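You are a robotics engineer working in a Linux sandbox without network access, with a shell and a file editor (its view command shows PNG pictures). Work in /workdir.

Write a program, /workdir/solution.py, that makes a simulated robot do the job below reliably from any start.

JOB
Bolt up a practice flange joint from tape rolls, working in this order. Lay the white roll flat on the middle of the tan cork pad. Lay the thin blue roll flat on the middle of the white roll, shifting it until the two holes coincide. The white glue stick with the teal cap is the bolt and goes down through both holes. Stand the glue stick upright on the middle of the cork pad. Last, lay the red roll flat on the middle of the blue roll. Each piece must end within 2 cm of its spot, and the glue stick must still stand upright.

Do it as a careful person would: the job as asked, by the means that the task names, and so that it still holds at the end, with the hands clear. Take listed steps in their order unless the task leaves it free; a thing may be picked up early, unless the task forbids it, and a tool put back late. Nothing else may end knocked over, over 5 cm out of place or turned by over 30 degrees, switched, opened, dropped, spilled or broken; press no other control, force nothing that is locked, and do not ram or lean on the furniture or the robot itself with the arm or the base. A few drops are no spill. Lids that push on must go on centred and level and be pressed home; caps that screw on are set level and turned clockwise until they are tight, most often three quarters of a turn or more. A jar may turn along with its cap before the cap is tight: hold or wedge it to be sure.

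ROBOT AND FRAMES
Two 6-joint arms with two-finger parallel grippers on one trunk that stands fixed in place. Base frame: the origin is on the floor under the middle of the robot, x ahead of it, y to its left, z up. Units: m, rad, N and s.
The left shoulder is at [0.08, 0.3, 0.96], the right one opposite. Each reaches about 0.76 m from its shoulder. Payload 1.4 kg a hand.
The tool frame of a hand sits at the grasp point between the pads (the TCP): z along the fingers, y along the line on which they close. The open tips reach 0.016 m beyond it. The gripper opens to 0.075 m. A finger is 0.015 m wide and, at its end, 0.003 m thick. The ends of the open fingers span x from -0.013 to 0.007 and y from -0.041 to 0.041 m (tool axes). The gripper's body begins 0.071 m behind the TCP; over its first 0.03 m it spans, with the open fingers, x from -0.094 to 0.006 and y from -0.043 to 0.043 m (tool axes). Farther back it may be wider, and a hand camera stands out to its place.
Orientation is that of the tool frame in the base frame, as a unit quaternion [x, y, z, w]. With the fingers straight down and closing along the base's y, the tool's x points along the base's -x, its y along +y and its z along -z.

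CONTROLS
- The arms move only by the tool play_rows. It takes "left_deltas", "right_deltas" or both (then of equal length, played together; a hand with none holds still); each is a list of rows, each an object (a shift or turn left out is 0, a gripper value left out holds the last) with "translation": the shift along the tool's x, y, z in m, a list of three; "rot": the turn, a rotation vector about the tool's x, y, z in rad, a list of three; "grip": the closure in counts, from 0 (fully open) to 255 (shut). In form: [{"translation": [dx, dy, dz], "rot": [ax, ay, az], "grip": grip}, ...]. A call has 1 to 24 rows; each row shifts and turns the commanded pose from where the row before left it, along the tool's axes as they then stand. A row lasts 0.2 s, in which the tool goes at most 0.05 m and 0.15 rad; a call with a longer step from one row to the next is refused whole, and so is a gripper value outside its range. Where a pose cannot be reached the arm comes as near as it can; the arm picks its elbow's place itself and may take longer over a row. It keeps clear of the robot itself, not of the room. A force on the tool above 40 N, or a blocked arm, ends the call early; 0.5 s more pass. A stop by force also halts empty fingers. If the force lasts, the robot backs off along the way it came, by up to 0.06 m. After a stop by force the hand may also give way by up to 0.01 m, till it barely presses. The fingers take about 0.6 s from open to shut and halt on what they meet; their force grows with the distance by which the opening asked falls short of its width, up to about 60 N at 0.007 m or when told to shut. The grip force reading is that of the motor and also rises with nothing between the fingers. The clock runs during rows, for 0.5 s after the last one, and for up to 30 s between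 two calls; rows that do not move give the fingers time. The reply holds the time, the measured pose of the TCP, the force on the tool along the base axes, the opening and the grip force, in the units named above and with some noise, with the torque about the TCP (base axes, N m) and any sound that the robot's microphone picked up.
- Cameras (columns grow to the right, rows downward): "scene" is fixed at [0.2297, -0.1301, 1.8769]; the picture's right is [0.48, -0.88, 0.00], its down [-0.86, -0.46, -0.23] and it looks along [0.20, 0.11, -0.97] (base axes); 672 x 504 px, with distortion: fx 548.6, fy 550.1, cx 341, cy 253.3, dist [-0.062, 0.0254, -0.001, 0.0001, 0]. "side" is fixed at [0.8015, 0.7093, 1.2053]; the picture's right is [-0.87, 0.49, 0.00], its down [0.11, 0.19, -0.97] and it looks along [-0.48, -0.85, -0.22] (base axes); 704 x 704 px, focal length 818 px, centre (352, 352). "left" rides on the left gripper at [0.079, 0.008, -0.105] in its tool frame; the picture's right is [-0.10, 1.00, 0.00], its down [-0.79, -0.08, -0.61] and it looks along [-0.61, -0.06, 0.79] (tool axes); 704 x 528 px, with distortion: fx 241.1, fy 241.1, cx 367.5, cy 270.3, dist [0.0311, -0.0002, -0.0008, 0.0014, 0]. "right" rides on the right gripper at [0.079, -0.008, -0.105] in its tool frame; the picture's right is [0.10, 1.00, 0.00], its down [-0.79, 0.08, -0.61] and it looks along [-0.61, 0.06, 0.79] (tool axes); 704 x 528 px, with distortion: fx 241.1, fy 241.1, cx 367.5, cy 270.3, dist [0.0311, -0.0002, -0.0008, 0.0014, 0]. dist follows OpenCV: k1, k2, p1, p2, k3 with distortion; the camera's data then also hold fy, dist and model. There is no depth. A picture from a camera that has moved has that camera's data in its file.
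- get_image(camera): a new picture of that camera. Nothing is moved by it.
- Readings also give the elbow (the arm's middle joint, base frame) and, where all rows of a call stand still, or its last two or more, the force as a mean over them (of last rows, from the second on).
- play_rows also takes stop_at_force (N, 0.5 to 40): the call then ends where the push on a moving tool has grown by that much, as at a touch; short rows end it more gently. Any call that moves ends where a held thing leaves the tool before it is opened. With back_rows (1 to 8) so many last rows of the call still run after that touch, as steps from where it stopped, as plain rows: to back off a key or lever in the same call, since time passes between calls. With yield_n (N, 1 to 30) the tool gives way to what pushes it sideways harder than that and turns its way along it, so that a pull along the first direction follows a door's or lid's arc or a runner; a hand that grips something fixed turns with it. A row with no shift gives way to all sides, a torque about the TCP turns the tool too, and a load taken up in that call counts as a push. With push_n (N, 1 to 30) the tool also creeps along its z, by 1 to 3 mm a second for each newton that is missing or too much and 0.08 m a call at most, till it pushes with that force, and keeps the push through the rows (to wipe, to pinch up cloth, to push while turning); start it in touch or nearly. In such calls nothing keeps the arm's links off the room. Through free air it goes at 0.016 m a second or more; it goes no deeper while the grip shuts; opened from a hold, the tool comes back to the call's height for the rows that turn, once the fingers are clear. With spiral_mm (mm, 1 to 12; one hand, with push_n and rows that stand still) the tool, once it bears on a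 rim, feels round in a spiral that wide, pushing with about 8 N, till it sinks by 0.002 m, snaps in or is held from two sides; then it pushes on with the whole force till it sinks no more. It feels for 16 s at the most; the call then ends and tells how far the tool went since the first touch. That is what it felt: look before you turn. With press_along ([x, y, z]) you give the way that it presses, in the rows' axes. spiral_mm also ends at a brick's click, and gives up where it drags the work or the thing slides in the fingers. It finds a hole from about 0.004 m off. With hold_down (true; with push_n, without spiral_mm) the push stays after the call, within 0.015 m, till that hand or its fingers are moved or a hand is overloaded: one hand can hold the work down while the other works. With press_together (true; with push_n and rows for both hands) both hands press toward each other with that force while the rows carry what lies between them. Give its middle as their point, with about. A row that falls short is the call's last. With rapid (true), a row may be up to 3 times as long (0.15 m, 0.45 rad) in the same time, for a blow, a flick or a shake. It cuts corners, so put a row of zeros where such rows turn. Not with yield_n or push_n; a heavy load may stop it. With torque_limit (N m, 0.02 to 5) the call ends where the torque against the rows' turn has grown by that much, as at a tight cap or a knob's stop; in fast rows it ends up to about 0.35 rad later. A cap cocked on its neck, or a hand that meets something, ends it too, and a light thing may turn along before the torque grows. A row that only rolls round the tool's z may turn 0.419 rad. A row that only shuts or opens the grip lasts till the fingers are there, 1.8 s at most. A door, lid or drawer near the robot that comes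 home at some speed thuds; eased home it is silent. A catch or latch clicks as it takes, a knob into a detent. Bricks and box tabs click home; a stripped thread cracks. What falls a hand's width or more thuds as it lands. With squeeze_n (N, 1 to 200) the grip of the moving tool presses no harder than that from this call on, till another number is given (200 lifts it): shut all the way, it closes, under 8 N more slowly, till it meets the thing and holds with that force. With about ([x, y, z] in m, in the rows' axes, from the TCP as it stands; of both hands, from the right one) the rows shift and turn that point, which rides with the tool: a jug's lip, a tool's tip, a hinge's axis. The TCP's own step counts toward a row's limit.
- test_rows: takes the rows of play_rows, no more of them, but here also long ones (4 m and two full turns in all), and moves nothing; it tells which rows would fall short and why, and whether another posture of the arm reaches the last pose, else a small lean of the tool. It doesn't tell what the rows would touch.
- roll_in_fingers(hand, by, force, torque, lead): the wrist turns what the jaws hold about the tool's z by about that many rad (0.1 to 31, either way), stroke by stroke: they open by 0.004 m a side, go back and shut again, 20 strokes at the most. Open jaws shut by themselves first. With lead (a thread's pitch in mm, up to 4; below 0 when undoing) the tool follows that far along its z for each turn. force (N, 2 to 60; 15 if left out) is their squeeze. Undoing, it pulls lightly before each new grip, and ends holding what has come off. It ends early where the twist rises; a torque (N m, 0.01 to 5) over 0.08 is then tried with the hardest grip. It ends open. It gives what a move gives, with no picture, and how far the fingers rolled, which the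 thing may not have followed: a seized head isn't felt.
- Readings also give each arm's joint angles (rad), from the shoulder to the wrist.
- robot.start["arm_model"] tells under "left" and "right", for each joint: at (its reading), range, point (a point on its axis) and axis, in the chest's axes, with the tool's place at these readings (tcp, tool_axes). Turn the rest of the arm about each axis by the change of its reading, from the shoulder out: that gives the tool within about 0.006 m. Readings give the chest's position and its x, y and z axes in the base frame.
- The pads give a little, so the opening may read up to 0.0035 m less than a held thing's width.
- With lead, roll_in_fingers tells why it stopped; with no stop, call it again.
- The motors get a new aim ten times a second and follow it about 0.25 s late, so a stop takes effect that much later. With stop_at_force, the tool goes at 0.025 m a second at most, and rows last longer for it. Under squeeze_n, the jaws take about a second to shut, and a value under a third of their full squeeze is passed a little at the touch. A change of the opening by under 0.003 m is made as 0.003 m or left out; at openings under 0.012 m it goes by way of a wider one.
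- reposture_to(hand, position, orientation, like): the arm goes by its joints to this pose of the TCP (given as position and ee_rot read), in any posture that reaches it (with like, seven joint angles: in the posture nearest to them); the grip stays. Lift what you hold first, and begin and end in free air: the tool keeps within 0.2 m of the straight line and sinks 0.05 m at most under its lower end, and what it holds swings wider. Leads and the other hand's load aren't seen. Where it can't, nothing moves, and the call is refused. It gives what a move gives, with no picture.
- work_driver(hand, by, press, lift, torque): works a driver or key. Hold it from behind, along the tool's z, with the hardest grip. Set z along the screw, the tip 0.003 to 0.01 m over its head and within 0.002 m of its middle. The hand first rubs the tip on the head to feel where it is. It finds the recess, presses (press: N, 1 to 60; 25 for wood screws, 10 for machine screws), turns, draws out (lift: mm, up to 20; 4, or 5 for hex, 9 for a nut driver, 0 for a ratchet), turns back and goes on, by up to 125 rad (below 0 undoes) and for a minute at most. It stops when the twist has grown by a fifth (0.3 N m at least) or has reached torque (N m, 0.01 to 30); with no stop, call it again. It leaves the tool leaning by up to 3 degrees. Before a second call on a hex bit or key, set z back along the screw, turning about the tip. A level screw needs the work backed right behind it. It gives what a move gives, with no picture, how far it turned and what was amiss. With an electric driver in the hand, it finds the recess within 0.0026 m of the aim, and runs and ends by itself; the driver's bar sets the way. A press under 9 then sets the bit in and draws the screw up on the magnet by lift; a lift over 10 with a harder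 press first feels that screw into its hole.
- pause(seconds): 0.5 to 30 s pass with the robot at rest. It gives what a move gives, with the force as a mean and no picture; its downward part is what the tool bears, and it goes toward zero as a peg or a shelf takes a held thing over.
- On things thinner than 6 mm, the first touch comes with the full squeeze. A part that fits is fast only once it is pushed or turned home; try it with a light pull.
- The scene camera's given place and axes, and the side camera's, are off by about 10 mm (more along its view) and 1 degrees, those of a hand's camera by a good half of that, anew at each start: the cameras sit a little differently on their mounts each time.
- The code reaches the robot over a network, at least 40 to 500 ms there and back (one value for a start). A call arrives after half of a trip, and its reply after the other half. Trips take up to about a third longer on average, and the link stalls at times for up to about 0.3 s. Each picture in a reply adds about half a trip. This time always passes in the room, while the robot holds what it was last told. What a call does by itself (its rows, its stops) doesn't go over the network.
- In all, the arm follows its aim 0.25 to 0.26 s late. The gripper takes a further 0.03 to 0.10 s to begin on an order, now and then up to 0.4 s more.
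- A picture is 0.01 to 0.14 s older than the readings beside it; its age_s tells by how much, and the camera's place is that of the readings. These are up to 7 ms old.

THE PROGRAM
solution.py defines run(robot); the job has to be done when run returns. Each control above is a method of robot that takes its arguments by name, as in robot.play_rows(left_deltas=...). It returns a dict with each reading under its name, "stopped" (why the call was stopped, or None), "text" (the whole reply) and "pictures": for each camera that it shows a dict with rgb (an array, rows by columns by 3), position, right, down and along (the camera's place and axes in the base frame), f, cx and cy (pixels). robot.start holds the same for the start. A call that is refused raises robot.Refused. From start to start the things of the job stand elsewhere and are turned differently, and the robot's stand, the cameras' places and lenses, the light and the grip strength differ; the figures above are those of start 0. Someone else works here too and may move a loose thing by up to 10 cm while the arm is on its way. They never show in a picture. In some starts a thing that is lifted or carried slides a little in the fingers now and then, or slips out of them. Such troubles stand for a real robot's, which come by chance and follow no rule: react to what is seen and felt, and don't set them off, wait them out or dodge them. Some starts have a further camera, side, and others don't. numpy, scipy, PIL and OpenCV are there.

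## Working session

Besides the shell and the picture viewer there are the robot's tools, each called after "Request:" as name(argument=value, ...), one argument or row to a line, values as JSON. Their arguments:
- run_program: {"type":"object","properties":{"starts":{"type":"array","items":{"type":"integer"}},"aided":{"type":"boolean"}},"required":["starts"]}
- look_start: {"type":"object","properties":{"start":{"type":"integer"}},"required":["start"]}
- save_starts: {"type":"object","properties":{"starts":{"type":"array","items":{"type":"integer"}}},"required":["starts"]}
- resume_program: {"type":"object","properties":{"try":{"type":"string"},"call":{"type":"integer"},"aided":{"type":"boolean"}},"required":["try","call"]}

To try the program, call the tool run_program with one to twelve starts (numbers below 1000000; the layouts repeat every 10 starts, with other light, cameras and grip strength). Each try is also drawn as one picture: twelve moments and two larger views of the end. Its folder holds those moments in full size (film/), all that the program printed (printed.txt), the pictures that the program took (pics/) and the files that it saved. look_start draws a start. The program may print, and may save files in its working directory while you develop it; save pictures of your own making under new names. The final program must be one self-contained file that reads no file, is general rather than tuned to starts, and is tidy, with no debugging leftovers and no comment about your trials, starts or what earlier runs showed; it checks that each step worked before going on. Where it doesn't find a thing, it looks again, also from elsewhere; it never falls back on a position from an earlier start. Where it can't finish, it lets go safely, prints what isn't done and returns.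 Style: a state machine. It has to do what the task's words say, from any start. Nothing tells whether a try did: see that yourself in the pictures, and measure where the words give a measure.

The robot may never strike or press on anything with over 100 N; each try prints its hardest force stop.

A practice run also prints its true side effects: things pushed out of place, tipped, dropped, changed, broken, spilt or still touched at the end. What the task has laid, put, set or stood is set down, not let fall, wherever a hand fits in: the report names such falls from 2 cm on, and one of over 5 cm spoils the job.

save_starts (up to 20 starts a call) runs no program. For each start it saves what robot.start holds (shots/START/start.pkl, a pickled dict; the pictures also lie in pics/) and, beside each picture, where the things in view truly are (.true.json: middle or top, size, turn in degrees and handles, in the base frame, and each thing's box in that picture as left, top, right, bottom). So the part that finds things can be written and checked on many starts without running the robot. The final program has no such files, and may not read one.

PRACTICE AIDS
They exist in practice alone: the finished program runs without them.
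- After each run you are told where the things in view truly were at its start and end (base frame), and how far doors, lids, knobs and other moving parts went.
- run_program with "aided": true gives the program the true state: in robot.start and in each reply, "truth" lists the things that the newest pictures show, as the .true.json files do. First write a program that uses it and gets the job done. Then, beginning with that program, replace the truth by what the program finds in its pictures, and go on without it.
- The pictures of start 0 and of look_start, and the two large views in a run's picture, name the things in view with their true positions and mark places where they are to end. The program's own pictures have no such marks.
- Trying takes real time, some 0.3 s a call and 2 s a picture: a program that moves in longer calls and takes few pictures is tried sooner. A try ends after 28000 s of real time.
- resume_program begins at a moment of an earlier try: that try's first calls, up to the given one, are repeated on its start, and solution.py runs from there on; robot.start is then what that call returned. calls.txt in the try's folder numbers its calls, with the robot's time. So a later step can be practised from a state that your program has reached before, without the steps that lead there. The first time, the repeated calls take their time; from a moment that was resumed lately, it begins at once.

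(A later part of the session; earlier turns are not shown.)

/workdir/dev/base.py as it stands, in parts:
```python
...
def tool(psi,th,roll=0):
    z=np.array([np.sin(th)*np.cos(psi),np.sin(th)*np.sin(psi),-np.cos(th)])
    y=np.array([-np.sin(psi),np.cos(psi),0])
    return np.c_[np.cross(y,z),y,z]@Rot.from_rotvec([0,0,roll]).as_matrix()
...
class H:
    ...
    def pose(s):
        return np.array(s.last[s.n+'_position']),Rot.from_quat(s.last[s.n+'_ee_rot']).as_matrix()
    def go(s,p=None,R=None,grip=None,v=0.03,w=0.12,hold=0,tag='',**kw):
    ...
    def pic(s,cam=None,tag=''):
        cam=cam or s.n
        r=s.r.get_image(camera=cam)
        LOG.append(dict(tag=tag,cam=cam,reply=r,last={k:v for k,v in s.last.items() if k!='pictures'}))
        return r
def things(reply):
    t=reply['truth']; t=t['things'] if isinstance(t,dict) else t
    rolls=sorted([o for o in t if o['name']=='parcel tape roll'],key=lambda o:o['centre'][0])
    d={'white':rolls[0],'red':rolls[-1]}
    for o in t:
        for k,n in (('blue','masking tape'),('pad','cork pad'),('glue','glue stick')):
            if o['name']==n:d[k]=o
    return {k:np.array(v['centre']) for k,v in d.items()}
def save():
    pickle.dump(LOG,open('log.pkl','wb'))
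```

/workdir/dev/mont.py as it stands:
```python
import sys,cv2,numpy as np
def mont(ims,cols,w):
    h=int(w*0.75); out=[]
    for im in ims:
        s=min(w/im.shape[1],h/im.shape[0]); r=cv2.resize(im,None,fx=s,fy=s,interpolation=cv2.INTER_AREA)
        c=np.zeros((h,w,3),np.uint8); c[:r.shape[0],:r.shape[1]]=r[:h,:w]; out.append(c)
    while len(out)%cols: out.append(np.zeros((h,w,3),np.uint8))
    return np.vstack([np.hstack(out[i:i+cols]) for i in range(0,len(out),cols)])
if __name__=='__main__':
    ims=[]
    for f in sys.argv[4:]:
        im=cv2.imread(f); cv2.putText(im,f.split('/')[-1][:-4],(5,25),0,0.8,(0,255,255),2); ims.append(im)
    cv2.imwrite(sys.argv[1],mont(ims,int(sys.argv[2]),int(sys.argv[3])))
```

```bash
cd /workdir; a=runs/003_start7/pics; b=runs/003_start3/pics; ls $a | grep png | tr '\n' ' '; python3 dev/mont.py m.png 3 560 $a/011_right.png $a/014_right.png $a/019_right.png $b/011_right.png $b/014_right.png $b/019_right.png  $a/015_side.png $b/015_side.png $b/025_scene.png
```

```text
000_left.png 000_right.png 000_scene.png 000_side.png 002_right.png 004_right.png 006_right.png 009_right.png 011_right.png 012_side.png 014_right.png 015_side.png 018_right.png 020_right.png 022_right.png 023_side.png 025_right.png 026_scene.png [ WARN:0@0.042] global loadsave.cpp:275 findDecoder imread_('runs/003_start7/pics/019_right.png'): can't open/read file: check file path/integrity
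[ WARN:0@0.042] global loadsave.cpp:275 findDecoder imread_('runs/003_start3/pics/011_right.png'): can't open/read file: check file path/integrity
[ WARN:0@0.042] global loadsave.cpp:275 findDecoder imread_('runs/003_start3/pics/014_right.png'): can't open/read file: check file path/integrity
[ WARN:0@0.077] global loadsave.cpp:275 findDecoder imread_('runs/003_start3/pics/015_side.png'): can't open/read file: check file path/integrity
[ WARN:0@0.077] global loadsave.cpp:275 findDecoder imread_('runs/003_start3/pics/025_scene.png'): can't open/read file: check file path/integrity
Traceback (most recent call last):
  File "/workdir/dev/mont.py", line 13, in <module>
    cv2.imwrite(sys.argv[1],mont(ims,int(sys.argv[2]),int(sys.argv[3])))
                            ~~~~^^^^^^^^^^^^^^^^^^^^^^^^^^^^^^^^^^^^^^^
  File "/workdir/dev/mont.py", line 5, in mont
    s=min(w/im.shape[1],h/im.shape[0]); r=cv2.resize(im,None,fx=s,fy=s,interpolation=cv2.INTER_AREA)
            ^^^^^^^^
AttributeError: 'NoneType' object has no attribute 'shape'
```

```bash
cd /workdir; a=($(ls runs/003_start7/pics/*right.png)); b=($(ls runs/003_start3/pics/*right.png)); python3 dev/mont.py m.png 3 560 ${a[5]} ${a[6]} ${a[8]} ${b[5]} ${b[6]} ${b[8]} $(ls runs/003_start7/pics/*side.png | sed -n 3p) $(ls runs/003_start3/pics/*side.png | sed -n 3p) $(ls runs/003_start3/pics/*scene.png | tail -1)
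```

```text
(no output)
```

View /workdir/m.png

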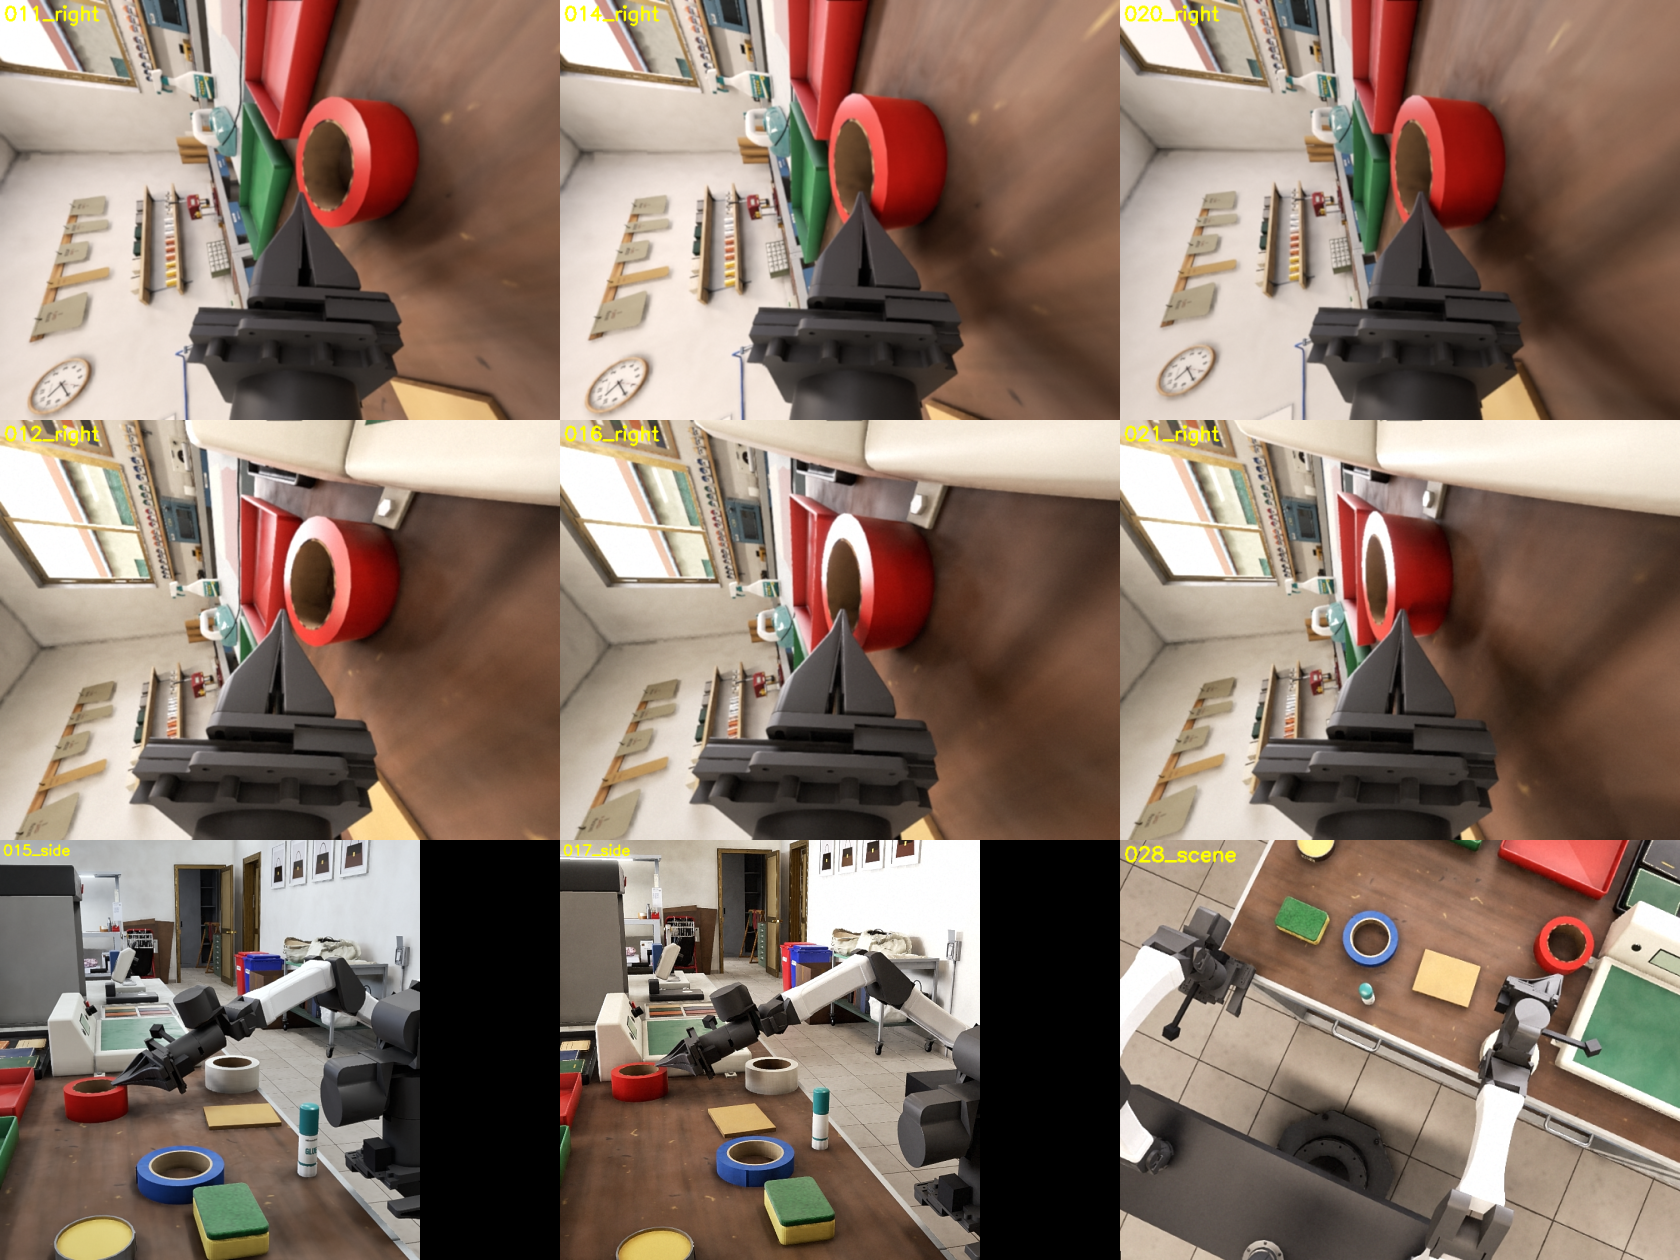

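```bash
cd /workdir; a=($(ls runs/003_start7/pics/*right.png)); b=($(ls runs/003_start3/pics/*right.png)); python3 dev/mont.py m.png 3 600 ${a[1]} ${a[2]} ${a[3]} ${b[1]} ${b[2]} ${b[3]}; python3 -c "
import pickle,numpy as np
from scipy.spatial.transform import Rotation as Rot
np.set_printoptions(precision=4,suppress=True,linewidth=160)
for s in range(20):
    d=pickle.load(open(f'shots/{s}/start.pkl','rb'))
    for n in ('right',) if s>3 else ('left','right'):
        p=d['pictures'][n]; R=Rot.from_quat(d[n+'_ee_rot']).as_matrix()
        print(s,n,R.T@(p['position']-d[n+'_position']),R.T@p['along'],p['f'],p['cx'],p['cy'],p.get('dist'),p.get('model'),p['rgb'].shape)
"
```

```text
0 left [ 0.0792  0.0083 -0.1051] [-0.6074 -0.0614  0.7921] 241.1 367.5 270.3 [ 0.0311 -0.0002 -0.0008  0.0014  0.    ] radial (528, 704, 3)
0 right [ 0.0798 -0.0073 -0.1043] [-0.6067  0.0597  0.7927] 241.1 367.5 270.3 [ 0.0311 -0.0002 -0.0008  0.0014  0.    ] radial (528, 704, 3)
1 left [ 0.0788  0.0071 -0.1048] [-0.6097 -0.0603  0.7903] 241.1 367.5 270.3 [ 0.0311 -0.0002 -0.0008  0.0014  0.    ] radial (528, 704, 3)
1 right [ 0.0782 -0.008  -0.1048] [-0.6092  0.0589  0.7908] 241.1 367.5 270.3 [ 0.0311 -0.0002 -0.0008  0.0014  0.    ] radial (528, 704, 3)
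2 left [ 0.0791  0.0077 -0.1051] [-0.609  -0.0589  0.7911] 241.1 367.5 270.3 [ 0.0311 -0.0002 -0.0008  0.0014  0.    ] radial (528, 704, 3)
2 right [ 0.0788 -0.0073 -0.1047] [-0.6087  0.0582  0.7913] 241.1 367.5 270.3 [ 0.0311 -0.0002 -0.0008  0.0014  0.    ] radial (528, 704, 3)
3 left [ 0.0795  0.0076 -0.1049] [-0.6099 -0.061   0.7902] 241.1 367.5 270.3 [ 0.0311 -0.0002 -0.0008  0.0014  0.    ] radial (528, 704, 3)
3 right [ 0.0801 -0.0073 -0.1041] [-0.6093  0.0584  0.7909] 241.1 367.5 270.3 [ 0.0311 -0.0002 -0.0008  0.0014  0.    ] radial (528, 704, 3)
4 right [ 0.0786 -0.0079 -0.1045] [-0.6081  0.058   0.7917] 241.1 367.5 270.3 [ 0.0311 -0.0002 -0.0008  0.0014  0.    ] radial (528, 704, 3)
5 right [ 0.08   -0.0081 -0.1044] [-0.6087  0.0618  0.7909] 241.1 367.5 270.3 [ 0.0311 -0.0002 -0.0008  0.0014  0.    ] radial (528, 704, 3)
6 right [ 0.0793 -0.007  -0.1042] [-0.6106  0.0591  0.7898] 241.1 367.5 270.3 [ 0.0311 -0.0002 -0.0008  0.0014  0.    ] radial (528, 704, 3)
7 right [ 0.0796 -0.0086 -0.1045] [-0.6091  0.0611  0.7907] 241.1 367.5 270.3 [ 0.0311 -0.0002 -0.0008  0.0014  0.    ] radial (528, 704, 3)
8 right [ 0.0793 -0.0066 -0.1041] [-0.609   0.0603  0.7909] 241.1 367.5 270.3 [ 0.0311 -0.0002 -0.0008  0.0014  0.    ] radial (528, 704, 3)
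9 right [ 0.0792 -0.0089 -0.1041] [-0.6084  0.0582  0.7915] 241.1 367.5 270.3 [ 0.0311 -0.0002 -0.0008  0.0014  0.    ] radial (528, 704, 3)
10 right [ 0.0787 -0.0071 -0.1044] [-0.6097  0.0602  0.7904] 241.1 367.5 270.3 [ 0.0311 -0.0002 -0.0008  0.0014  0.    ] radial (528, 704, 3)
11 right [ 0.0801 -0.0069 -0.1042] [-0.6069  0.0588  0.7925] 241.1 367.5 270.3 [ 0.0311 -0.0002 -0.0008  0.0014  0.    ] radial (528, 704, 3)
12 right [ 0.0785 -0.0076 -0.1044] [-0.6099  0.0604  0.7902] 241.1 367.5 270.3 [ 0.0311 -0.0002 -0.0008  0.0014  0.    ] radial (528, 704, 3)
13 right [ 0.0802 -0.0076 -0.1044] [-0.6091  0.0594  0.7909] 241.1 367.5 270.3 [ 0.0311 -0.0002 -0.0008  0.0014  0.    ] radial (528, 704, 3)
14 right [ 0.0799 -0.0076 -0.1045] [-0.6081  0.0598  0.7917] 241.1 367.5 270.3 [ 0.0311 -0.0002 -0.0008  0.0014  0.    ] radial (528, 704, 3)
15 right [ 0.0797 -0.007  -0.1043] [-0.6086  0.058   0.7915] 241.1 367.5 270.3 [ 0.0311 -0.0002 -0.0008  0.0014  0.    ] radial (528, 704, 3)
16 right [ 0.0797 -0.0085 -0.1044] [-0.6096  0.06    0.7904] 241.1 367.5 270.3 [ 0.0311 -0.0002 -0.0008  0.0014  0.    ] radial (528, 704, 3)
17 right [ 0.0787 -0.0076 -0.1039] [-0.6088  0.0596  0.7911] 241.1 367.5 270.3 [ 0.0311 -0.0002 -0.0008  0.0014  0.    ] radial (528, 704, 3)
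18 right [ 0.0785 -0.0083 -0.1043] [-0.6091  0.0593  0.7908] 241.1 367.5 270.3 [ 0.0311 -0.0002 -0.0008  0.0014  0.    ] radial (528, 704, 3)
19 right [ 0.0789 -0.0074 -0.1044] [-0.6098  0.0586  0.7903] 241.1 367.5 270.3 [ 0.0311 -0.0002 -0.0008  0.0014  0.    ] radial (528, 704, 3)
```

View /workdir/m.png

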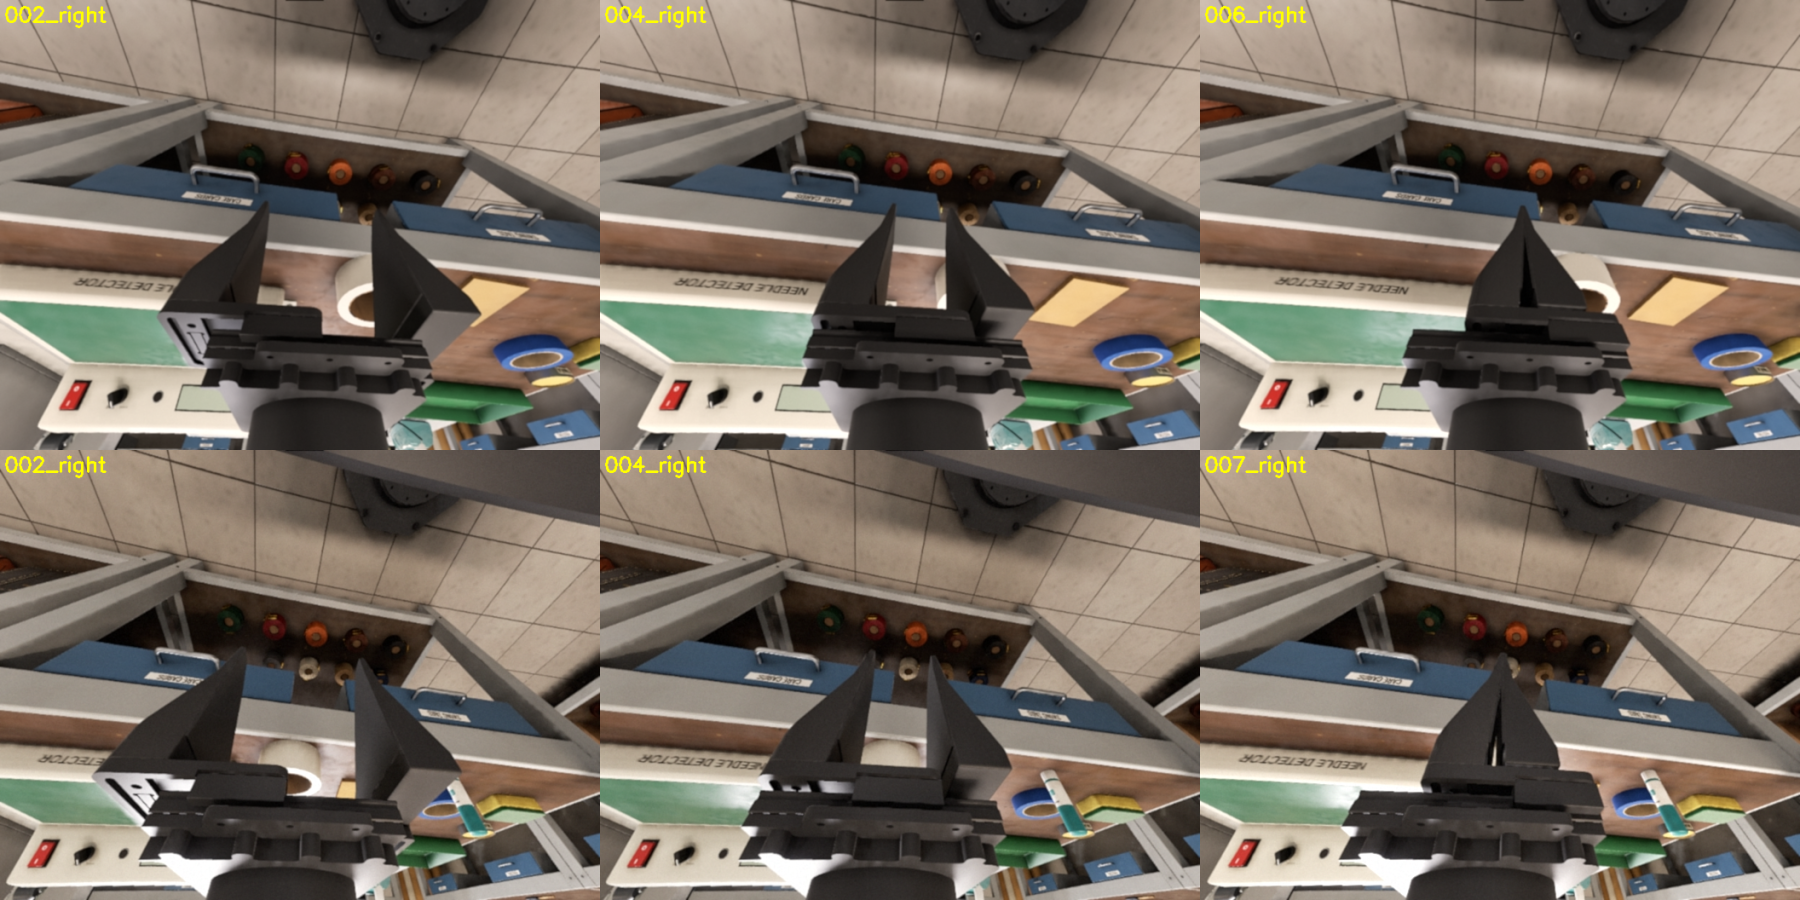

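```bash
cd /workdir && cat > dev/e3.py <<'EOF'
def run(robot):
    T=things(robot.start)
    for n,sy,objs in (('right',-0.3,('white','pad','red')),('left',0.3,('glue','blue'))):
        h=H(robot,n); h.show=lambda tag='':None
        p0,R0=h.p.copy(),h.R.copy()
        h.go(h.p+[-0.03,0,0.13])
        h.go([0.48,sy*0.9,1.12],tool(0,np.radians(25)))
        h.pic(tag='cal0')
        h.go(grip=110);h.pic(tag='cal1')
        for o in objs:
            c=T[o]; psi=np.arctan2(c[1]-sy,c[0]-0.06); r=np.hypot(c[1]-sy,c[0]-0.06)
            u=np.array([np.cos(psi),np.sin(psi),0])
            th=np.radians(45 if r<0.58 else 52)
            R=tool(psi,th)
            g=np.r_[c[:2],1.045 if o in('glue','blue') else 1.0]-max(r-0.62,0)*u-(0 if o=='glue' else 0.046*R[:,1])
            h.go(np.r_[g[:2],1.07],R);h.go(g);h.pic(tag=o)
        h.go(np.r_[h.p[:2],1.08]);h.go([0.36,sy,1.08],tool(0,0.3))
    save()
EOF
cat dev/base.py dev/e3.py > solution.py
```

```text
(no output)
```

Request:
run_program(
  starts=[10,12,14,15,16,18,19,21],
  aided=true,
)

```text
start 10: the program ran to its end; ended at 33 s after 29 calls; force stops 0; side effects: none; picture: runs/004_start10/film.png
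truly, at the start (base frame, m): parcel tape roll middle [0.433, -0.212, 0.924], turned 81.0 degrees; cork pad middle [0.469, -0.045, 0.904], turned -106.0 degrees; masking tape middle [0.617, 0.064, 0.912], turned -79.0 degrees; glue stick middle [0.42, 0.265, 0.948], turned -14.0 degrees; parcel tape roll middle [0.586, -0.268, 0.924], turned -98.0 degrees; wax sponge middle [0.53, 0.224, 0.916]; care cards drawer middle [0.542, -0.46, 0.755], slid to 0.0 (shut 0.0, open 0.32); swing tags drawer middle [0.542, 0.08, 0.755], slid to 0.0 (shut 0.0, open 0.32); open wax tin middle [0.7, 0.31, 0.908], turned -180.0 degrees
truly, at the end (base frame, m): parcel tape roll middle [0.433, -0.212, 0.924], turned 81.0 degrees; cork pad middle [0.469, -0.045, 0.904], turned -106.0 degrees; masking tape middle [0.617, 0.064, 0.912], turned -79.0 degrees; glue stick middle [0.42, 0.265, 0.948], turned -14.0 degrees; parcel tape roll middle [0.586, -0.268, 0.924], turned -98.0 degrees; wax sponge middle [0.53, 0.224, 0.916]; care cards drawer middle [0.542, -0.46, 0.755], slid to 0.0 (shut 0.0, open 0.32); open wax tin middle [0.7, 0.31, 0.908], turned -180.0 degrees; swing tags drawer middle [0.542, 0.08, 0.755], slid to 0.0 (shut 0.0, open 0.32)
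truly, parts that move: care cards drawer slides from 0 (shut) to 320 (open) mm: 0 at the start, 0 to 0 on the way, 0 at the end; swing tags drawer slides from 0 (shut) to 320 (open) mm: 0 at the start, 0 to 0 on the way, 0 at the end; sensitivity dial turns from 0 (shut) to 70 (open) degrees: -0 at the start, -0 to -0 on the way, -0 at the end

start 12: the program ran to its end; ended at 34 s after 29 calls; force stops 0; side effects: none; picture: runs/004_start12/film.png
truly, at the start (base frame, m): parcel tape roll middle [0.548, -0.228, 0.924], turned -84.0 degrees; cork pad middle [0.57, -0.055, 0.904], turned 21.0 degrees; masking tape middle [0.546, 0.103, 0.912], turned -25.0 degrees; glue stick middle [0.515, 0.234, 0.948], turned 90.0 degrees; parcel tape roll middle [0.779, -0.178, 0.924], turned 170.0 degrees; wax sponge middle [0.63, 0.246, 0.916]; care cards drawer middle [0.642, -0.56, 0.755], slid to 0.0 (shut 0.0, open 0.32); swing tags drawer middle [0.642, -0.02, 0.755], slid to 0.0 (shut 0.0, open 0.32); open wax tin middle [0.8, 0.21, 0.908], turned -180.0 degrees
truly, at the end (base frame, m): parcel tape roll middle [0.607, -0.332, 0.924], turned -93.0 degrees; cork pad middle [0.57, -0.055, 0.904], turned 21.0 degrees; masking tape middle [0.546, 0.103, 0.912], turned -25.0 degrees; glue stick middle [0.515, 0.234, 0.948], turned 90.0 degrees; parcel tape roll middle [0.779, -0.178, 0.924], turned 170.0 degrees; wax sponge middle [0.63, 0.246, 0.916]
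truly, parts that move: care cards drawer slides from 0 (shut) to 320 (open) mm: 0 at the start, 0 to 0 on the way, 0 at the end; swing tags drawer slides from 0 (shut) to 320 (open) mm: 0 at the start, 0 to 0 on the way, 0 at the end

start 14: the program ran to its end; ended at 39 s after 29 calls; force stops 1, the hardest at 40 N; side effects: none; picture: runs/004_start14/film.png
truly, at the start (base frame, m): parcel tape roll middle [0.586, -0.178, 0.924], turned 121.0 degrees; cork pad middle [0.601, 0.007, 0.904], turned 89.0 degrees; masking tape middle [0.663, 0.162, 0.912], turned -108.0 degrees; glue stick middle [0.561, 0.235, 0.948], turned -24.0 degrees; parcel tape roll middle [0.756, -0.242, 0.924], turned -137.0 degrees; wax sponge middle [0.68, 0.296, 0.916]; care cards drawer middle [0.692, -0.51, 0.755], slid to 0.0 (shut 0.0, open 0.32); swing tags drawer middle [0.692, 0.03, 0.755], slid to 0.0 (shut 0.0, open 0.32)
truly, at the end (base frame, m): parcel tape roll middle [0.649, -0.239, 0.924], turned 145.0 degrees; cork pad middle [0.601, 0.007, 0.904], turned 89.0 degrees; masking tape middle [0.663, 0.162, 0.912], turned -108.0 degrees; glue stick middle [0.561, 0.235, 0.948], turned -24.0 degrees; parcel tape roll middle [0.756, -0.242, 0.924], turned -137.0 degrees; wax sponge middle [0.68, 0.296, 0.916]
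truly, parts that move: care cards drawer slides from 0 (shut) to 320 (open) mm: 0 at the start, 0 to 0 on the way, 0 at the end; swing tags drawer slides from 0 (shut) to 320 (open) mm: 0 at the start, 0 to 0 on the way, 0 at the end; sensitivity dial turns from 0 (shut) to 70 (open) degrees: -0 at the start, -0 to -0 on the way, -0 at the end

start 15: the program ran to its end; ended at 44 s after 29 calls; force stops 0; side effects: none; picture: runs/004_start15/film.png
truly, at the start (base frame, m): parcel tape roll middle [0.55, -0.145, 0.924], turned -58.0 degrees; cork pad middle [0.527, 0.033, 0.904], turned 80.0 degrees; masking tape middle [0.592, 0.209, 0.912], turned 39.0 degrees; glue stick middle [0.557, 0.323, 0.948], turned 50.0 degrees; parcel tape roll middle [0.766, -0.136, 0.924], turned 151.0 degrees; wax sponge middle [0.661, 0.35, 0.916]; care cards drawer middle [0.642, -0.41, 0.755], slid to 0.0 (shut 0.0, open 0.32); swing tags drawer middle [0.642, 0.13, 0.755], slid to 0.0 (shut 0.0, open 0.32); open wax tin middle [0.8, 0.36, 0.908], turned -180.0 degrees
truly, at the end (base frame, m): parcel tape roll middle [0.58, -0.176, 0.924], turned -44.0 degrees; cork pad middle [0.527, 0.033, 0.904], turned 80.0 degrees; masking tape middle [0.592, 0.209, 0.912], turned 39.0 degrees; glue stick middle [0.557, 0.323, 0.948], turned 50.0 degrees; parcel tape roll middle [0.766, -0.136, 0.924], turned 151.0 degrees; wax sponge middle [0.661, 0.35, 0.916]
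truly, parts that move: care cards drawer slides from 0 (shut) to 320 (open) mm: 0 at the start, 0 to 0 on the way, 0 at the end; swing tags drawer slides from 0 (shut) to 320 (open) mm: 0 at the start, 0 to 0 on the way, 0 at the end

start 16: the program ran to its end; ended at 34 s after 29 calls; force stops 0; side effects: none; picture: runs/004_start16/film.png
truly, at the start (base frame, m): parcel tape roll middle [0.539, -0.287, 0.924], turned -3.0 degrees; cork pad middle [0.448, -0.092, 0.904], turned -112.0 degrees; masking tape middle [0.63, 0.0, 0.912], turned -143.0 degrees; glue stick middle [0.472, 0.225, 0.948], turned -177.0 degrees; parcel tape roll middle [0.692, -0.316, 0.924], turned -79.0 degrees; wax sponge middle [0.602, 0.2, 0.916]; care cards drawer middle [0.542, -0.56, 0.755], slid to 0.0 (shut 0.0, open 0.32); swing tags drawer middle [0.542, -0.02, 0.755], slid to 0.0 (shut 0.0, open 0.32); open wax tin middle [0.7, 0.21, 0.908], turned -180.0 degrees
truly, at the end (base frame, m): parcel tape roll middle [0.539, -0.287, 0.924], turned -3.0 degrees; cork pad middle [0.448, -0.092, 0.904], turned -112.0 degrees; masking tape middle [0.63, 0.0, 0.912], turned -143.0 degrees; glue stick middle [0.472, 0.225, 0.948], turned -177.0 degrees; parcel tape roll middle [0.692, -0.316, 0.924], turned -79.0 degrees; wax sponge middle [0.602, 0.2, 0.916]; open wax tin middle [0.7, 0.21, 0.908], turned -180.0 degrees
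truly, parts that move: care cards drawer slides from 0 (shut) to 320 (open) mm: 0 at the start, 0 to 0 on the way, 0 at the end; swing tags drawer slides from 0 (shut) to 320 (open) mm: 0 at the start, 0 to 0 on the way, 0 at the end; sensitivity dial turns from 0 (shut) to 70 (open) degrees: -0 at the start, -0 to -0 on the way, -0 at the end

start 18: the program ran to its end; ended at 29 s after 29 calls; force stops 0; side effects: none; picture: runs/004_start18/film.png
truly, at the start (base frame, m): parcel tape roll middle [0.545, -0.218, 0.924], turned -57.0 degrees; cork pad middle [0.539, -0.062, 0.904], turned -95.0 degrees; masking tape middle [0.552, 0.094, 0.912], turned 59.0 degrees; glue stick middle [0.661, 0.173, 0.948], turned -53.0 degrees; parcel tape roll middle [0.701, -0.162, 0.924], turned 86.0 degrees; wax sponge middle [0.63, 0.26, 0.916]; care cards drawer middle [0.642, -0.41, 0.755], slid to 0.0 (shut 0.0, open 0.32); swing tags drawer middle [0.642, 0.13, 0.755], slid to 0.0 (shut 0.0, open 0.32); open wax tin middle [0.8, 0.36, 0.908], turned -180.0 degrees
truly, at the end (base frame, m): parcel tape roll middle [0.567, -0.223, 0.924], turned -25.0 degrees; cork pad middle [0.539, -0.062, 0.904], turned -95.0 degrees; masking tape middle [0.552, 0.094, 0.912], turned 59.0 degrees; glue stick middle [0.661, 0.173, 0.948], turned -53.0 degrees; parcel tape roll middle [0.701, -0.162, 0.924], turned 86.0 degrees; wax sponge middle [0.63, 0.26, 0.916]
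truly, parts that move: care cards drawer slides from 0 (shut) to 320 (open) mm: 0 at the start, 0 to 0 on the way, 0 at the end; swing tags drawer slides from 0 (shut) to 320 (open) mm: 0 at the start, 0 to 0 on the way, 0 at the end

start 19: the program ran to its end; ended at 42 s after 29 calls; force stops 1, the hardest at 40 N; side effects: none; picture: runs/004_start19/film.png
truly, at the start (base frame, m): parcel tape roll middle [0.58, -0.184, 0.924], turned 180.0 degrees; cork pad middle [0.621, -0.025, 0.904], turned 174.0 degrees; masking tape middle [0.634, 0.104, 0.912], turned -91.0 degrees; glue stick middle [0.58, 0.218, 0.948], turned -74.0 degrees; parcel tape roll middle [0.813, -0.176, 0.924], turned -53.0 degrees; wax sponge middle [0.641, 0.3, 0.916]; care cards drawer middle [0.692, -0.46, 0.755], slid to 0.0 (shut 0.0, open 0.32); swing tags drawer middle [0.692, 0.08, 0.755], slid to 0.0 (shut 0.0, open 0.32)
truly, at the end (base frame, m): parcel tape roll middle [0.651, -0.204, 0.924], turned -166.0 degrees; cork pad middle [0.621, -0.025, 0.904], turned 174.0 degrees; masking tape middle [0.634, 0.104, 0.912], turned -91.0 degrees; glue stick middle [0.58, 0.218, 0.948], turned -74.0 degrees; parcel tape roll middle [0.813, -0.176, 0.924], turned -53.0 degrees; wax sponge middle [0.641, 0.3, 0.916]
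truly, parts that move: care cards drawer slides from 0 (shut) to 320 (open) mm: 0 at the start, 0 to 0 on the way, 0 at the end; swing tags drawer slides from 0 (shut) to 320 (open) mm: 0 at the start, 0 to 0 on the way, 0 at the end; sensitivity dial turns from 0 (shut) to 70 (open) degrees: -0 at the start, -0 to -0 on the way, -0 at the end

start 21: the program ran to its end; ended at 40 s after 29 calls; force stops 0; side effects: none; picture: runs/004_start21/film.png
truly, at the start (base frame, m): parcel tape roll middle [0.551, -0.145, 0.924], turned 171.0 degrees; cork pad middle [0.59, 0.01, 0.904], turned -165.0 degrees; masking tape middle [0.639, 0.17, 0.912], turned -163.0 degrees; glue stick middle [0.52, 0.155, 0.948], turned 139.0 degrees; parcel tape roll middle [0.754, -0.226, 0.924], turned 150.0 degrees; wax sponge middle [0.599, 0.3, 0.916]; care cards drawer middle [0.642, -0.46, 0.755], slid to 0.0 (shut 0.0, open 0.32); swing tags drawer middle [0.642, 0.08, 0.755], slid to 0.0 (shut 0.0, open 0.32); open wax tin middle [0.8, 0.31, 0.908], turned -180.0 degrees
truly, at the end (base frame, m): parcel tape roll middle [0.66, -0.27, 0.927], turned -119.0 degrees; cork pad middle [0.59, 0.01, 0.904], turned -165.0 degrees; masking tape middle [0.639, 0.17, 0.912], turned -163.0 degrees; glue stick middle [0.52, 0.155, 0.948], turned 136.0 degrees; parcel tape roll middle [0.756, -0.225, 0.924], turned 149.0 degrees; wax sponge middle [0.599, 0.3, 0.916]
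truly, parts that move: care cards drawer slides from 0 (shut) to 320 (open) mm: 0 at the start, 0 to 0 on the way, 0 at the end; swing tags drawer slides from 0 (shut) to 320 (open) mm: 0 at the start, 0 to 0 on the way, 0 at the end; sensitivity dial turns from 0 (shut) to 70 (open) degrees: -0 at the start, -0 to -0 on the way, -0 at the end
```

```bash
cd /workdir; python3 -c "
import pickle,numpy as np
for s in (12,14,19,18):
    for e in pickle.load(open(f'runs/004_start{s}/log.pkl','rb')):
        n=e['cam'];l=e['last']
        print(s,n,e['tag'],l[n+'_position'],l[n+'_joint angles'],l['stopped'],[x for x in l['text'].split('\n') if ':' not in x[:28]][:2])
" | cut -c1-250 | grep -v cal0 | grep right; python3 dev/mont.py m.png 4 420 runs/004_start14/film/*
```

```text
12 right cal1 [0.4004, -0.2915, 1.0489] [0.021, 0.353, 0.0, 1.114, 1.527, 1.567, 0.017] None ["right joints allow a turn about the tool's z of: [2.094, -2.094]"]
12 right white [0.439, -0.2946, 0.9081] [-0.021, 0.183, 0.0, 1.944, 0.539, 1.459, -0.122] None ["right joints allow a turn about the tool's z of: [2.269, -1.92]"]
12 right pad [0.476, -0.1212, 0.9099] [0.354, 0.401, 0.0, 1.674, 0.524, 1.428, -0.009] None ["right joints allow a turn about the tool's z of: [2.094, -2.094]"]
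12 right red [0.5671, -0.2577, 0.9039] [0.051, 0.52, 0.0, 1.573, 0.374, 1.452, -0.063] None ["right joints allow a turn about the tool's z of: [2.094, -1.92]"]
14 right cal1 [0.4162, -0.289, 1.0596] [0.031, 0.384, 0.0, 1.025, 1.531, 1.58, 0.033] None ["right joints allow a turn about the tool's z of: [2.094, -2.094]"]
14 right white [0.5024, -0.2436, 0.9137] [0.096, 0.377, 0.0, 1.688, 0.543, 1.466, -0.079] None ["right joints allow a turn about the tool's z of: [2.094, -1.92]"]
14 right pad [0.5332, -0.0554, 0.9222] [0.436, 0.599, 0.0, 1.381, 0.489, 1.445, 0.017] stopped in row 3 (right hand): the force on the tool passed its limit at 40 N (the readings are from after the stop); the commanded pose is now the measured one ["
14 right red [0.5944, -0.314, 0.9191] [-0.044, 0.614, 0.0, 1.358, 0.506, 1.494, -0.093] None ["right joints allow a turn about the tool's z of: [2.094, -1.92]"]
19 right cal1 [0.4093, -0.2891, 1.0542] [0.028, 0.368, 0.0, 1.068, 1.525, 1.569, 0.024] None ["right joints allow a turn about the tool's z of: [2.094, -2.094]"]
19 right white [0.4852, -0.2487, 0.907] [0.086, 0.339, 0.0, 1.758, 0.536, 1.461, -0.077] None ["right joints allow a turn about the tool's z of: [2.094, -1.92]"]
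19 right pad [0.5395, -0.0888, 0.92] [0.372, 0.579, 0.0, 1.412, 0.494, 1.435, 0.014] stopped in row 3 (right hand): the force on the tool passed its limit at 40 N (the readings are from after the stop); the commanded pose is now the measured one ["ri
19 right red [0.5874, -0.2632, 0.9265] [0.04, 0.574, 0.0, 1.401, 0.489, 1.459, -0.07] None ["right joints allow a turn about the tool's z of: [2.094, -1.92]"]
18 right cal1 [0.4098, -0.2891, 1.055] [0.026, 0.37, 0.0, 1.063, 1.527, 1.567, 0.021] None ["right joints allow a turn about the tool's z of: [2.094, -2.094]"]
18 right white [0.4514, -0.2811, 0.9185] [0.014, 0.185, 0.0, 1.911, 0.527, 1.463, -0.106] None ["right joints allow a turn about the tool's z of: [2.269, -1.92]"]
18 right pad [0.4581, -0.1221, 0.9148] [0.368, 0.337, 0.0, 1.744, 0.52, 1.429, -0.005] None ["right joints allow a turn about the tool's z of: [2.094, -2.094]"]
18 right red [0.5872, -0.1535, 0.975] [0.183, 0.478, 0.0, 1.487, 0.281, 1.283, 0.01] None ["right joints allow a turn about the tool's z of: [2.094, -1.92]"]
```

View /workdir/runs/004_start14/film.png

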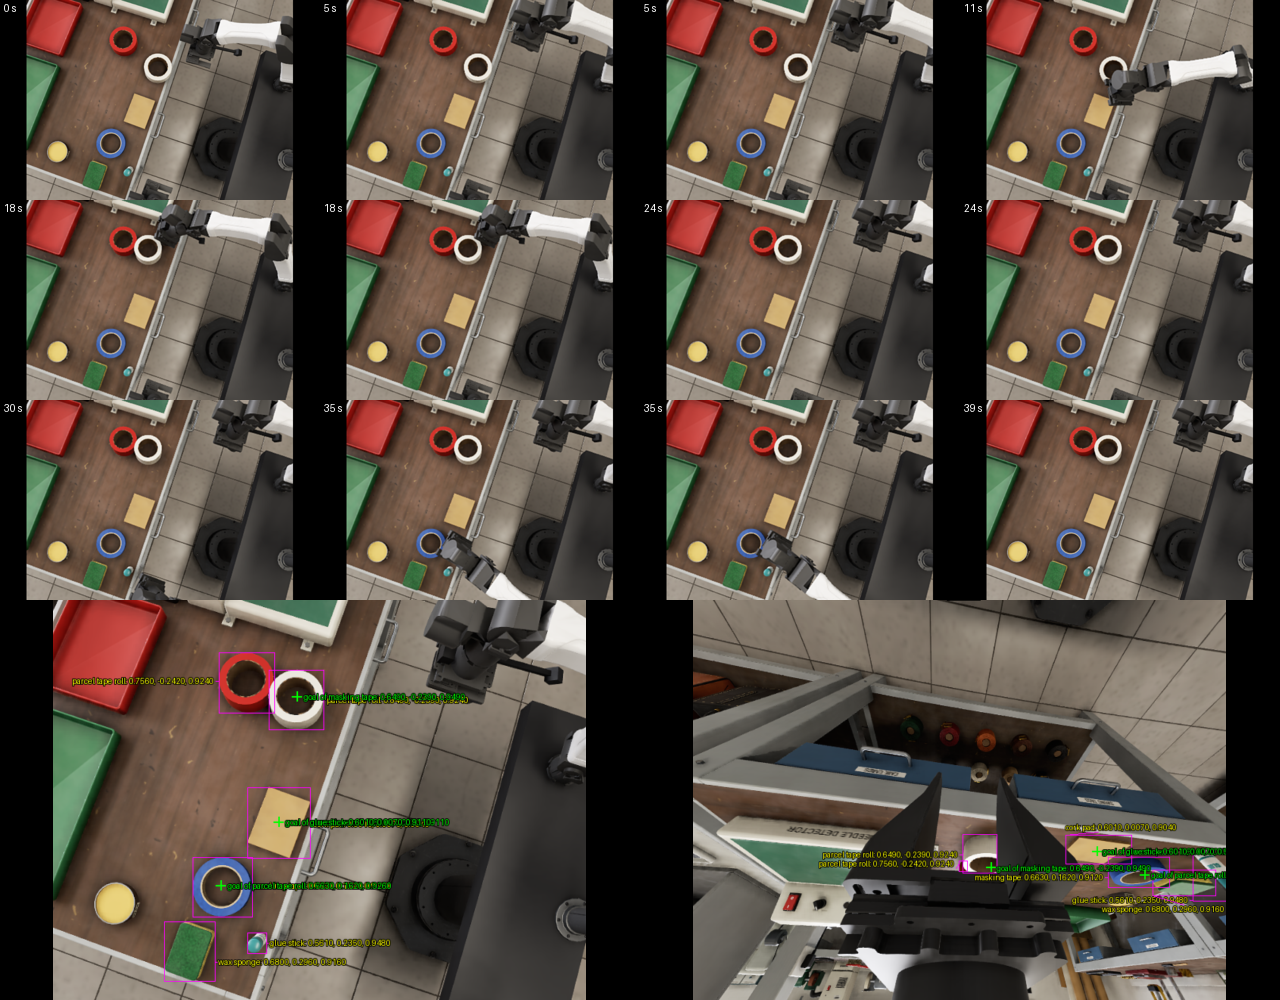

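```bash
cd /workdir; python3 -c "
import pickle
e=pickle.load(open(f'runs/004_start12/log.pkl','rb'))[0]
print(e['last']['stopped']); print([x for x in e['last']['text'].split('\n') if not x.startswith(('left_','right_','chest'))])
"
cat > dev/arm.py <<'EOF'
class Chain:
    def __init__(s, model, chest):
        pt=np.array(model['point'])+chest; at=np.array(model['at'])
        s.rng=np.array(model['range'])[[1,3,4,5,6]]
        s.base=np.r_[pt[0,:2],pt[1,2]]
        s.out=np.linalg.norm(pt[1,:2]-pt[0,:2])
        up,fo=pt[3]-pt[1],pt[4]-pt[3]
        s.l1,s.l2=np.linalg.norm(up),np.linalg.norm(fo)
        s.bend=at[3]-np.arccos(up@fo/s.l1/s.l2)
        R=np.array(model['tool_axes']).T; tcp=np.array(model['tcp'])+chest
        s.l3=np.linalg.norm(np.cross(pt[5]-pt[4],model['axis'][5]))
        a,b=np.array(model['axis'][5]),np.array(model['axis'][6])
        w=pt[6]+b*((pt[5]-pt[6])@b)
        s.off=R.T@(w-tcp)
    def ik(s,p,R):
        w=p+R@s.off-s.base; az=np.arctan2(w[1],w[0]); u=np.array([np.cos(az),np.sin(az),0]); t=np.array([-u[1],u[0],0])
        z=R[:,2]; pitch=np.arctan2(z@u,z[2])%(2*np.pi); yaw=np.arcsin(z@t)
        r=w@u-s.out-s.l3*np.sin(pitch); h=w[2]-s.l3*np.cos(pitch); d=np.hypot(r,h)
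        el=np.arccos(np.clip((d*d-s.l1**2-s.l2**2)/(2*s.l1*s.l2),-1,1))
        q2=np.arctan2(r,h)-np.arctan2(s.l2*np.sin(el),s.l1+s.l2*np.cos(el)); q4=el+s.bend
        x0=np.cos(pitch)*u-np.sin(pitch)*np.array([0,0,1.]); roll=np.arctan2(np.cross(x0,R[:,0])@z,x0@R[:,0])
        return np.array([az,q2,q4,pitch-q2-q4,yaw,roll]),s.l1+s.l2-d
EOF
cat > dev/e4.py <<'EOF'
def run(robot):
    rng=np.random.default_rng(0)
    for n,sy in (('right',-0.3),('left',0.3)):
        h=H(robot,n); h.show=lambda tag='':None
        ch=Chain(robot.start['arm_model'][n],np.array(robot.start['chest position']))
        print(ch.l1,ch.l2,ch.l3,ch.bend,ch.off,ch.out,ch.ik(*h.pose()),robot.start[n+'_joint angles'])
        h.go(h.p+[-0.03,0,0.10])
        h.go([0.40,sy,1.06],tool(0,np.radians(40)))
        c=np.array([0.54,sy*0.7,1.07]); psi=-np.sign(sy)*0.2
        h.go(c,tool(psi,np.radians(52)))
        for k in range(22):
            amp=[0.02,0.02,0.01,0.005,0][k%5]
            p=c+rng.uniform(-1,1,3)*0.02 if amp==0.02 else h.p+rng.uniform(-1,1,3)*amp
            q0,_=ch.ik(h.p,h.R)
            h.go(p,tool(psi+rng.uniform(-.1,.1),np.radians(52+rng.uniform(-3,3))) if amp==0.02 else None,v=0.015,hold=0 if amp else 6)
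            q1,m=ch.ik(h.p,h.R); qm,_=ch.ik(*h.pose())
            print('dq',((q1-q0)*1e3).round().astype(int),'trail',((q1-qm)*1e3).round().astype(int),'mm',((h.pose()[0]-h.p)*1e3).round().astype(int),h.last['stopped'] or '')
        h.go([0.40,sy,1.06],tool(0,np.radians(40)))
EOF
cat dev/base.py dev/arm.py dev/e4.py > solution.py
```

```text
None
['clock: 3.0', 'right hand out of reach, approached as far as the arm can: row 3 (row 3: joint 4 at its end (1 is at the shoulder); short by 0.029 m and 0.07 rad)', "right joints allow a turn about the tool's z of: [2.094, -2.094]"]
```

Request:
run_program(
  starts=[9],
  aided=true,
)

```text
start 9: the program ran to its end; ended at 73 s after 52 calls; force stops 0; side effects: none; picture: runs/005_start9/film.png
truly, at the start (base frame, m): parcel tape roll middle [0.58, -0.184, 0.924], turned 180.0 degrees; cork pad middle [0.621, -0.025, 0.904], turned 174.0 degrees; masking tape middle [0.634, 0.104, 0.912], turned -91.0 degrees; glue stick middle [0.58, 0.218, 0.948], turned -74.0 degrees; parcel tape roll middle [0.813, -0.176, 0.924], turned -53.0 degrees; wax sponge middle [0.641, 0.3, 0.916]; care cards drawer middle [0.692, -0.46, 0.755], slid to 0.0 (shut 0.0, open 0.32); swing tags drawer middle [0.692, 0.08, 0.755], slid to 0.0 (shut 0.0, open 0.32)
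truly, at the end (base frame, m): parcel tape roll middle [0.58, -0.184, 0.924], turned 180.0 degrees; cork pad middle [0.621, -0.025, 0.904], turned 174.0 degrees; masking tape middle [0.634, 0.104, 0.912], turned -91.0 degrees; glue stick middle [0.58, 0.218, 0.948], turned -74.0 degrees; parcel tape roll middle [0.813, -0.176, 0.924], turned -53.0 degrees; wax sponge middle [0.641, 0.3, 0.916]
truly, parts that move: care cards drawer slides from 0 (shut) to 320 (open) mm: 0 at the start, 0 to 0 on the way, 0 at the end; swing tags drawer slides from 0 (shut) to 320 (open) mm: 0 at the start, 0 to 0 on the way, 0 at the end
7 -16  -6  10] mm [ 2  0 -3] 
dq [0 0 0 0 0 0] trail [  4 -14  12 -14  -8  10] mm [ 1 -1 -4] 
dq [-67 119 -34 -42  81 -63] trail [-5 11 -8 -8  2 -3] mm [-4  1  1] 
dq [ 34 -96  79  17  15 -12] trail [ 3 -8 10  3  4 -2] mm [ 3 -1  1] 
dq [-11  29  -3 -25   9  -7] trail [-2 12  2 -8  3 -2] mm [-2  0  5] 
dq [10  8 -7 -1 -8  7] trail [  3   9  -1 -11   1   3] mm [-3 -2  2] 
dq [0 0 0 0 0 0] trail [  3   9  -1 -10  -2   3] mm [-3 -2  2] 
dq [  43   28 -135   48  -67   53] trail [  3  14 -12   6  -4   4] mm [-2 -1  3] 
dq [-42 -38  72 -32  27 -20] trail [ -5 -14   8 -14   8  -1] mm [ 0  1 -5] 
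0.26399232943401973 0.25228240128871454 0.07398285237441854 0.24011952659154834 [-0.044  -0.     -0.1664] 0.020000249998437525 (array([0.0034, 0.4687, 1.6257, 1.0512, 0.006 , 0.0034]), np.float64(0.11894551062248032)) [-0.005, 0.468, 0.0, 1.627, 1.051, 1.576, -0.003]
dq [  35  -18  113 -140    8   -7] trail [ 2 -5  0 -7  0 -1] mm [-1 -1 -3] 
dq [-101   83 -222  141  123  -88] trail [ -3  16 -23  17   6  -8] mm [-2  1  1] 
dq [ 19 -31   9  21 -15  11] trail [  6 -15 -11   5  -4   1] mm [  1  -3 -11] 
dq [ 1 11 -3 -8 -1  1] trail [  6  -5 -12  -3  -4   1] mm [-2 -2 -8] 
dq [0 0 0 0 0 0] trail [  6  -4 -14  -1  -5   3] mm [-2 -2 -8] 
dq [  66  -41   45   20 -205  150] trail [  7 -11  11   3 -10   4] mm [ 3 -2  0] 
dq [-39  16  17 -37  27 -21] trail [ -6   1  14 -10   5  -2] mm [0 2 5] 
dq [ 22 -10  47 -36 -18  13] trail [  5  -8  11 -15  -2   7] mm [-1 -2 -2] 
dq [ -9  16 -13  -3   7  -6] trail [ -2   7  -1 -12   8   2] mm [-3  0  1] 
dq [0 0 0 0 0 0] trail [-2  8 -3 -9  8  2] mm [-3  0  1] 
dq [ -11   -7 -102  173   45  -29] trail [-3  1 -7  3  4 -3] mm [ 0  1 -2] 
dq [   5  -55  151 -141   87  -70] trail [  0 -13   7  -8   7  -5] mm [ 1 -1 -4] 
dq [ -7 -11 -12  24   5  -4] trail [ -4 -14  -3   4   9  -5] mm [ 2  0 -7] 
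dq [ 13   1   5  -6 -10   8] trail [  4 -14   1  -1   0   2] mm [ 1 -2 -6] 
dq [0 0 0 0 0 0] trail [  3 -14   2  -1   0   2] mm [ 1 -2 -6] 
dq [  17  -17    1   -8 -136  101] trail [  4 -13  -3  -1  -1   9] mm [ 0 -2 -7] 
dq [ 28  73   7  -4  33 -16] trail [ 8  7  4 -2 -1  0] mm [-1 -4  5] 
dq [-10  16 -36  20   8  -7] trail [ -1  13 -15   7   2  -2] mm [-2  0  1] 
dq [ -8  22 -42  20   6  -5] trail [ -6  14 -15  11   6  -6] mm [-1  2  2] 
dq [0 0 0 0 0 0] trail [ -6  15 -17  13   6  -6] mm [-1  2  2] 
dq [ 38 -27 -46  55 -39  30] trail [  7 -11 -11   7 -11   8] mm [ 1 -2 -9] 
dq [  -4   -8  103 -171    4  -13] trail [  2 -12  12 -13  -6  -5] mm [ 1  0 -3]
```

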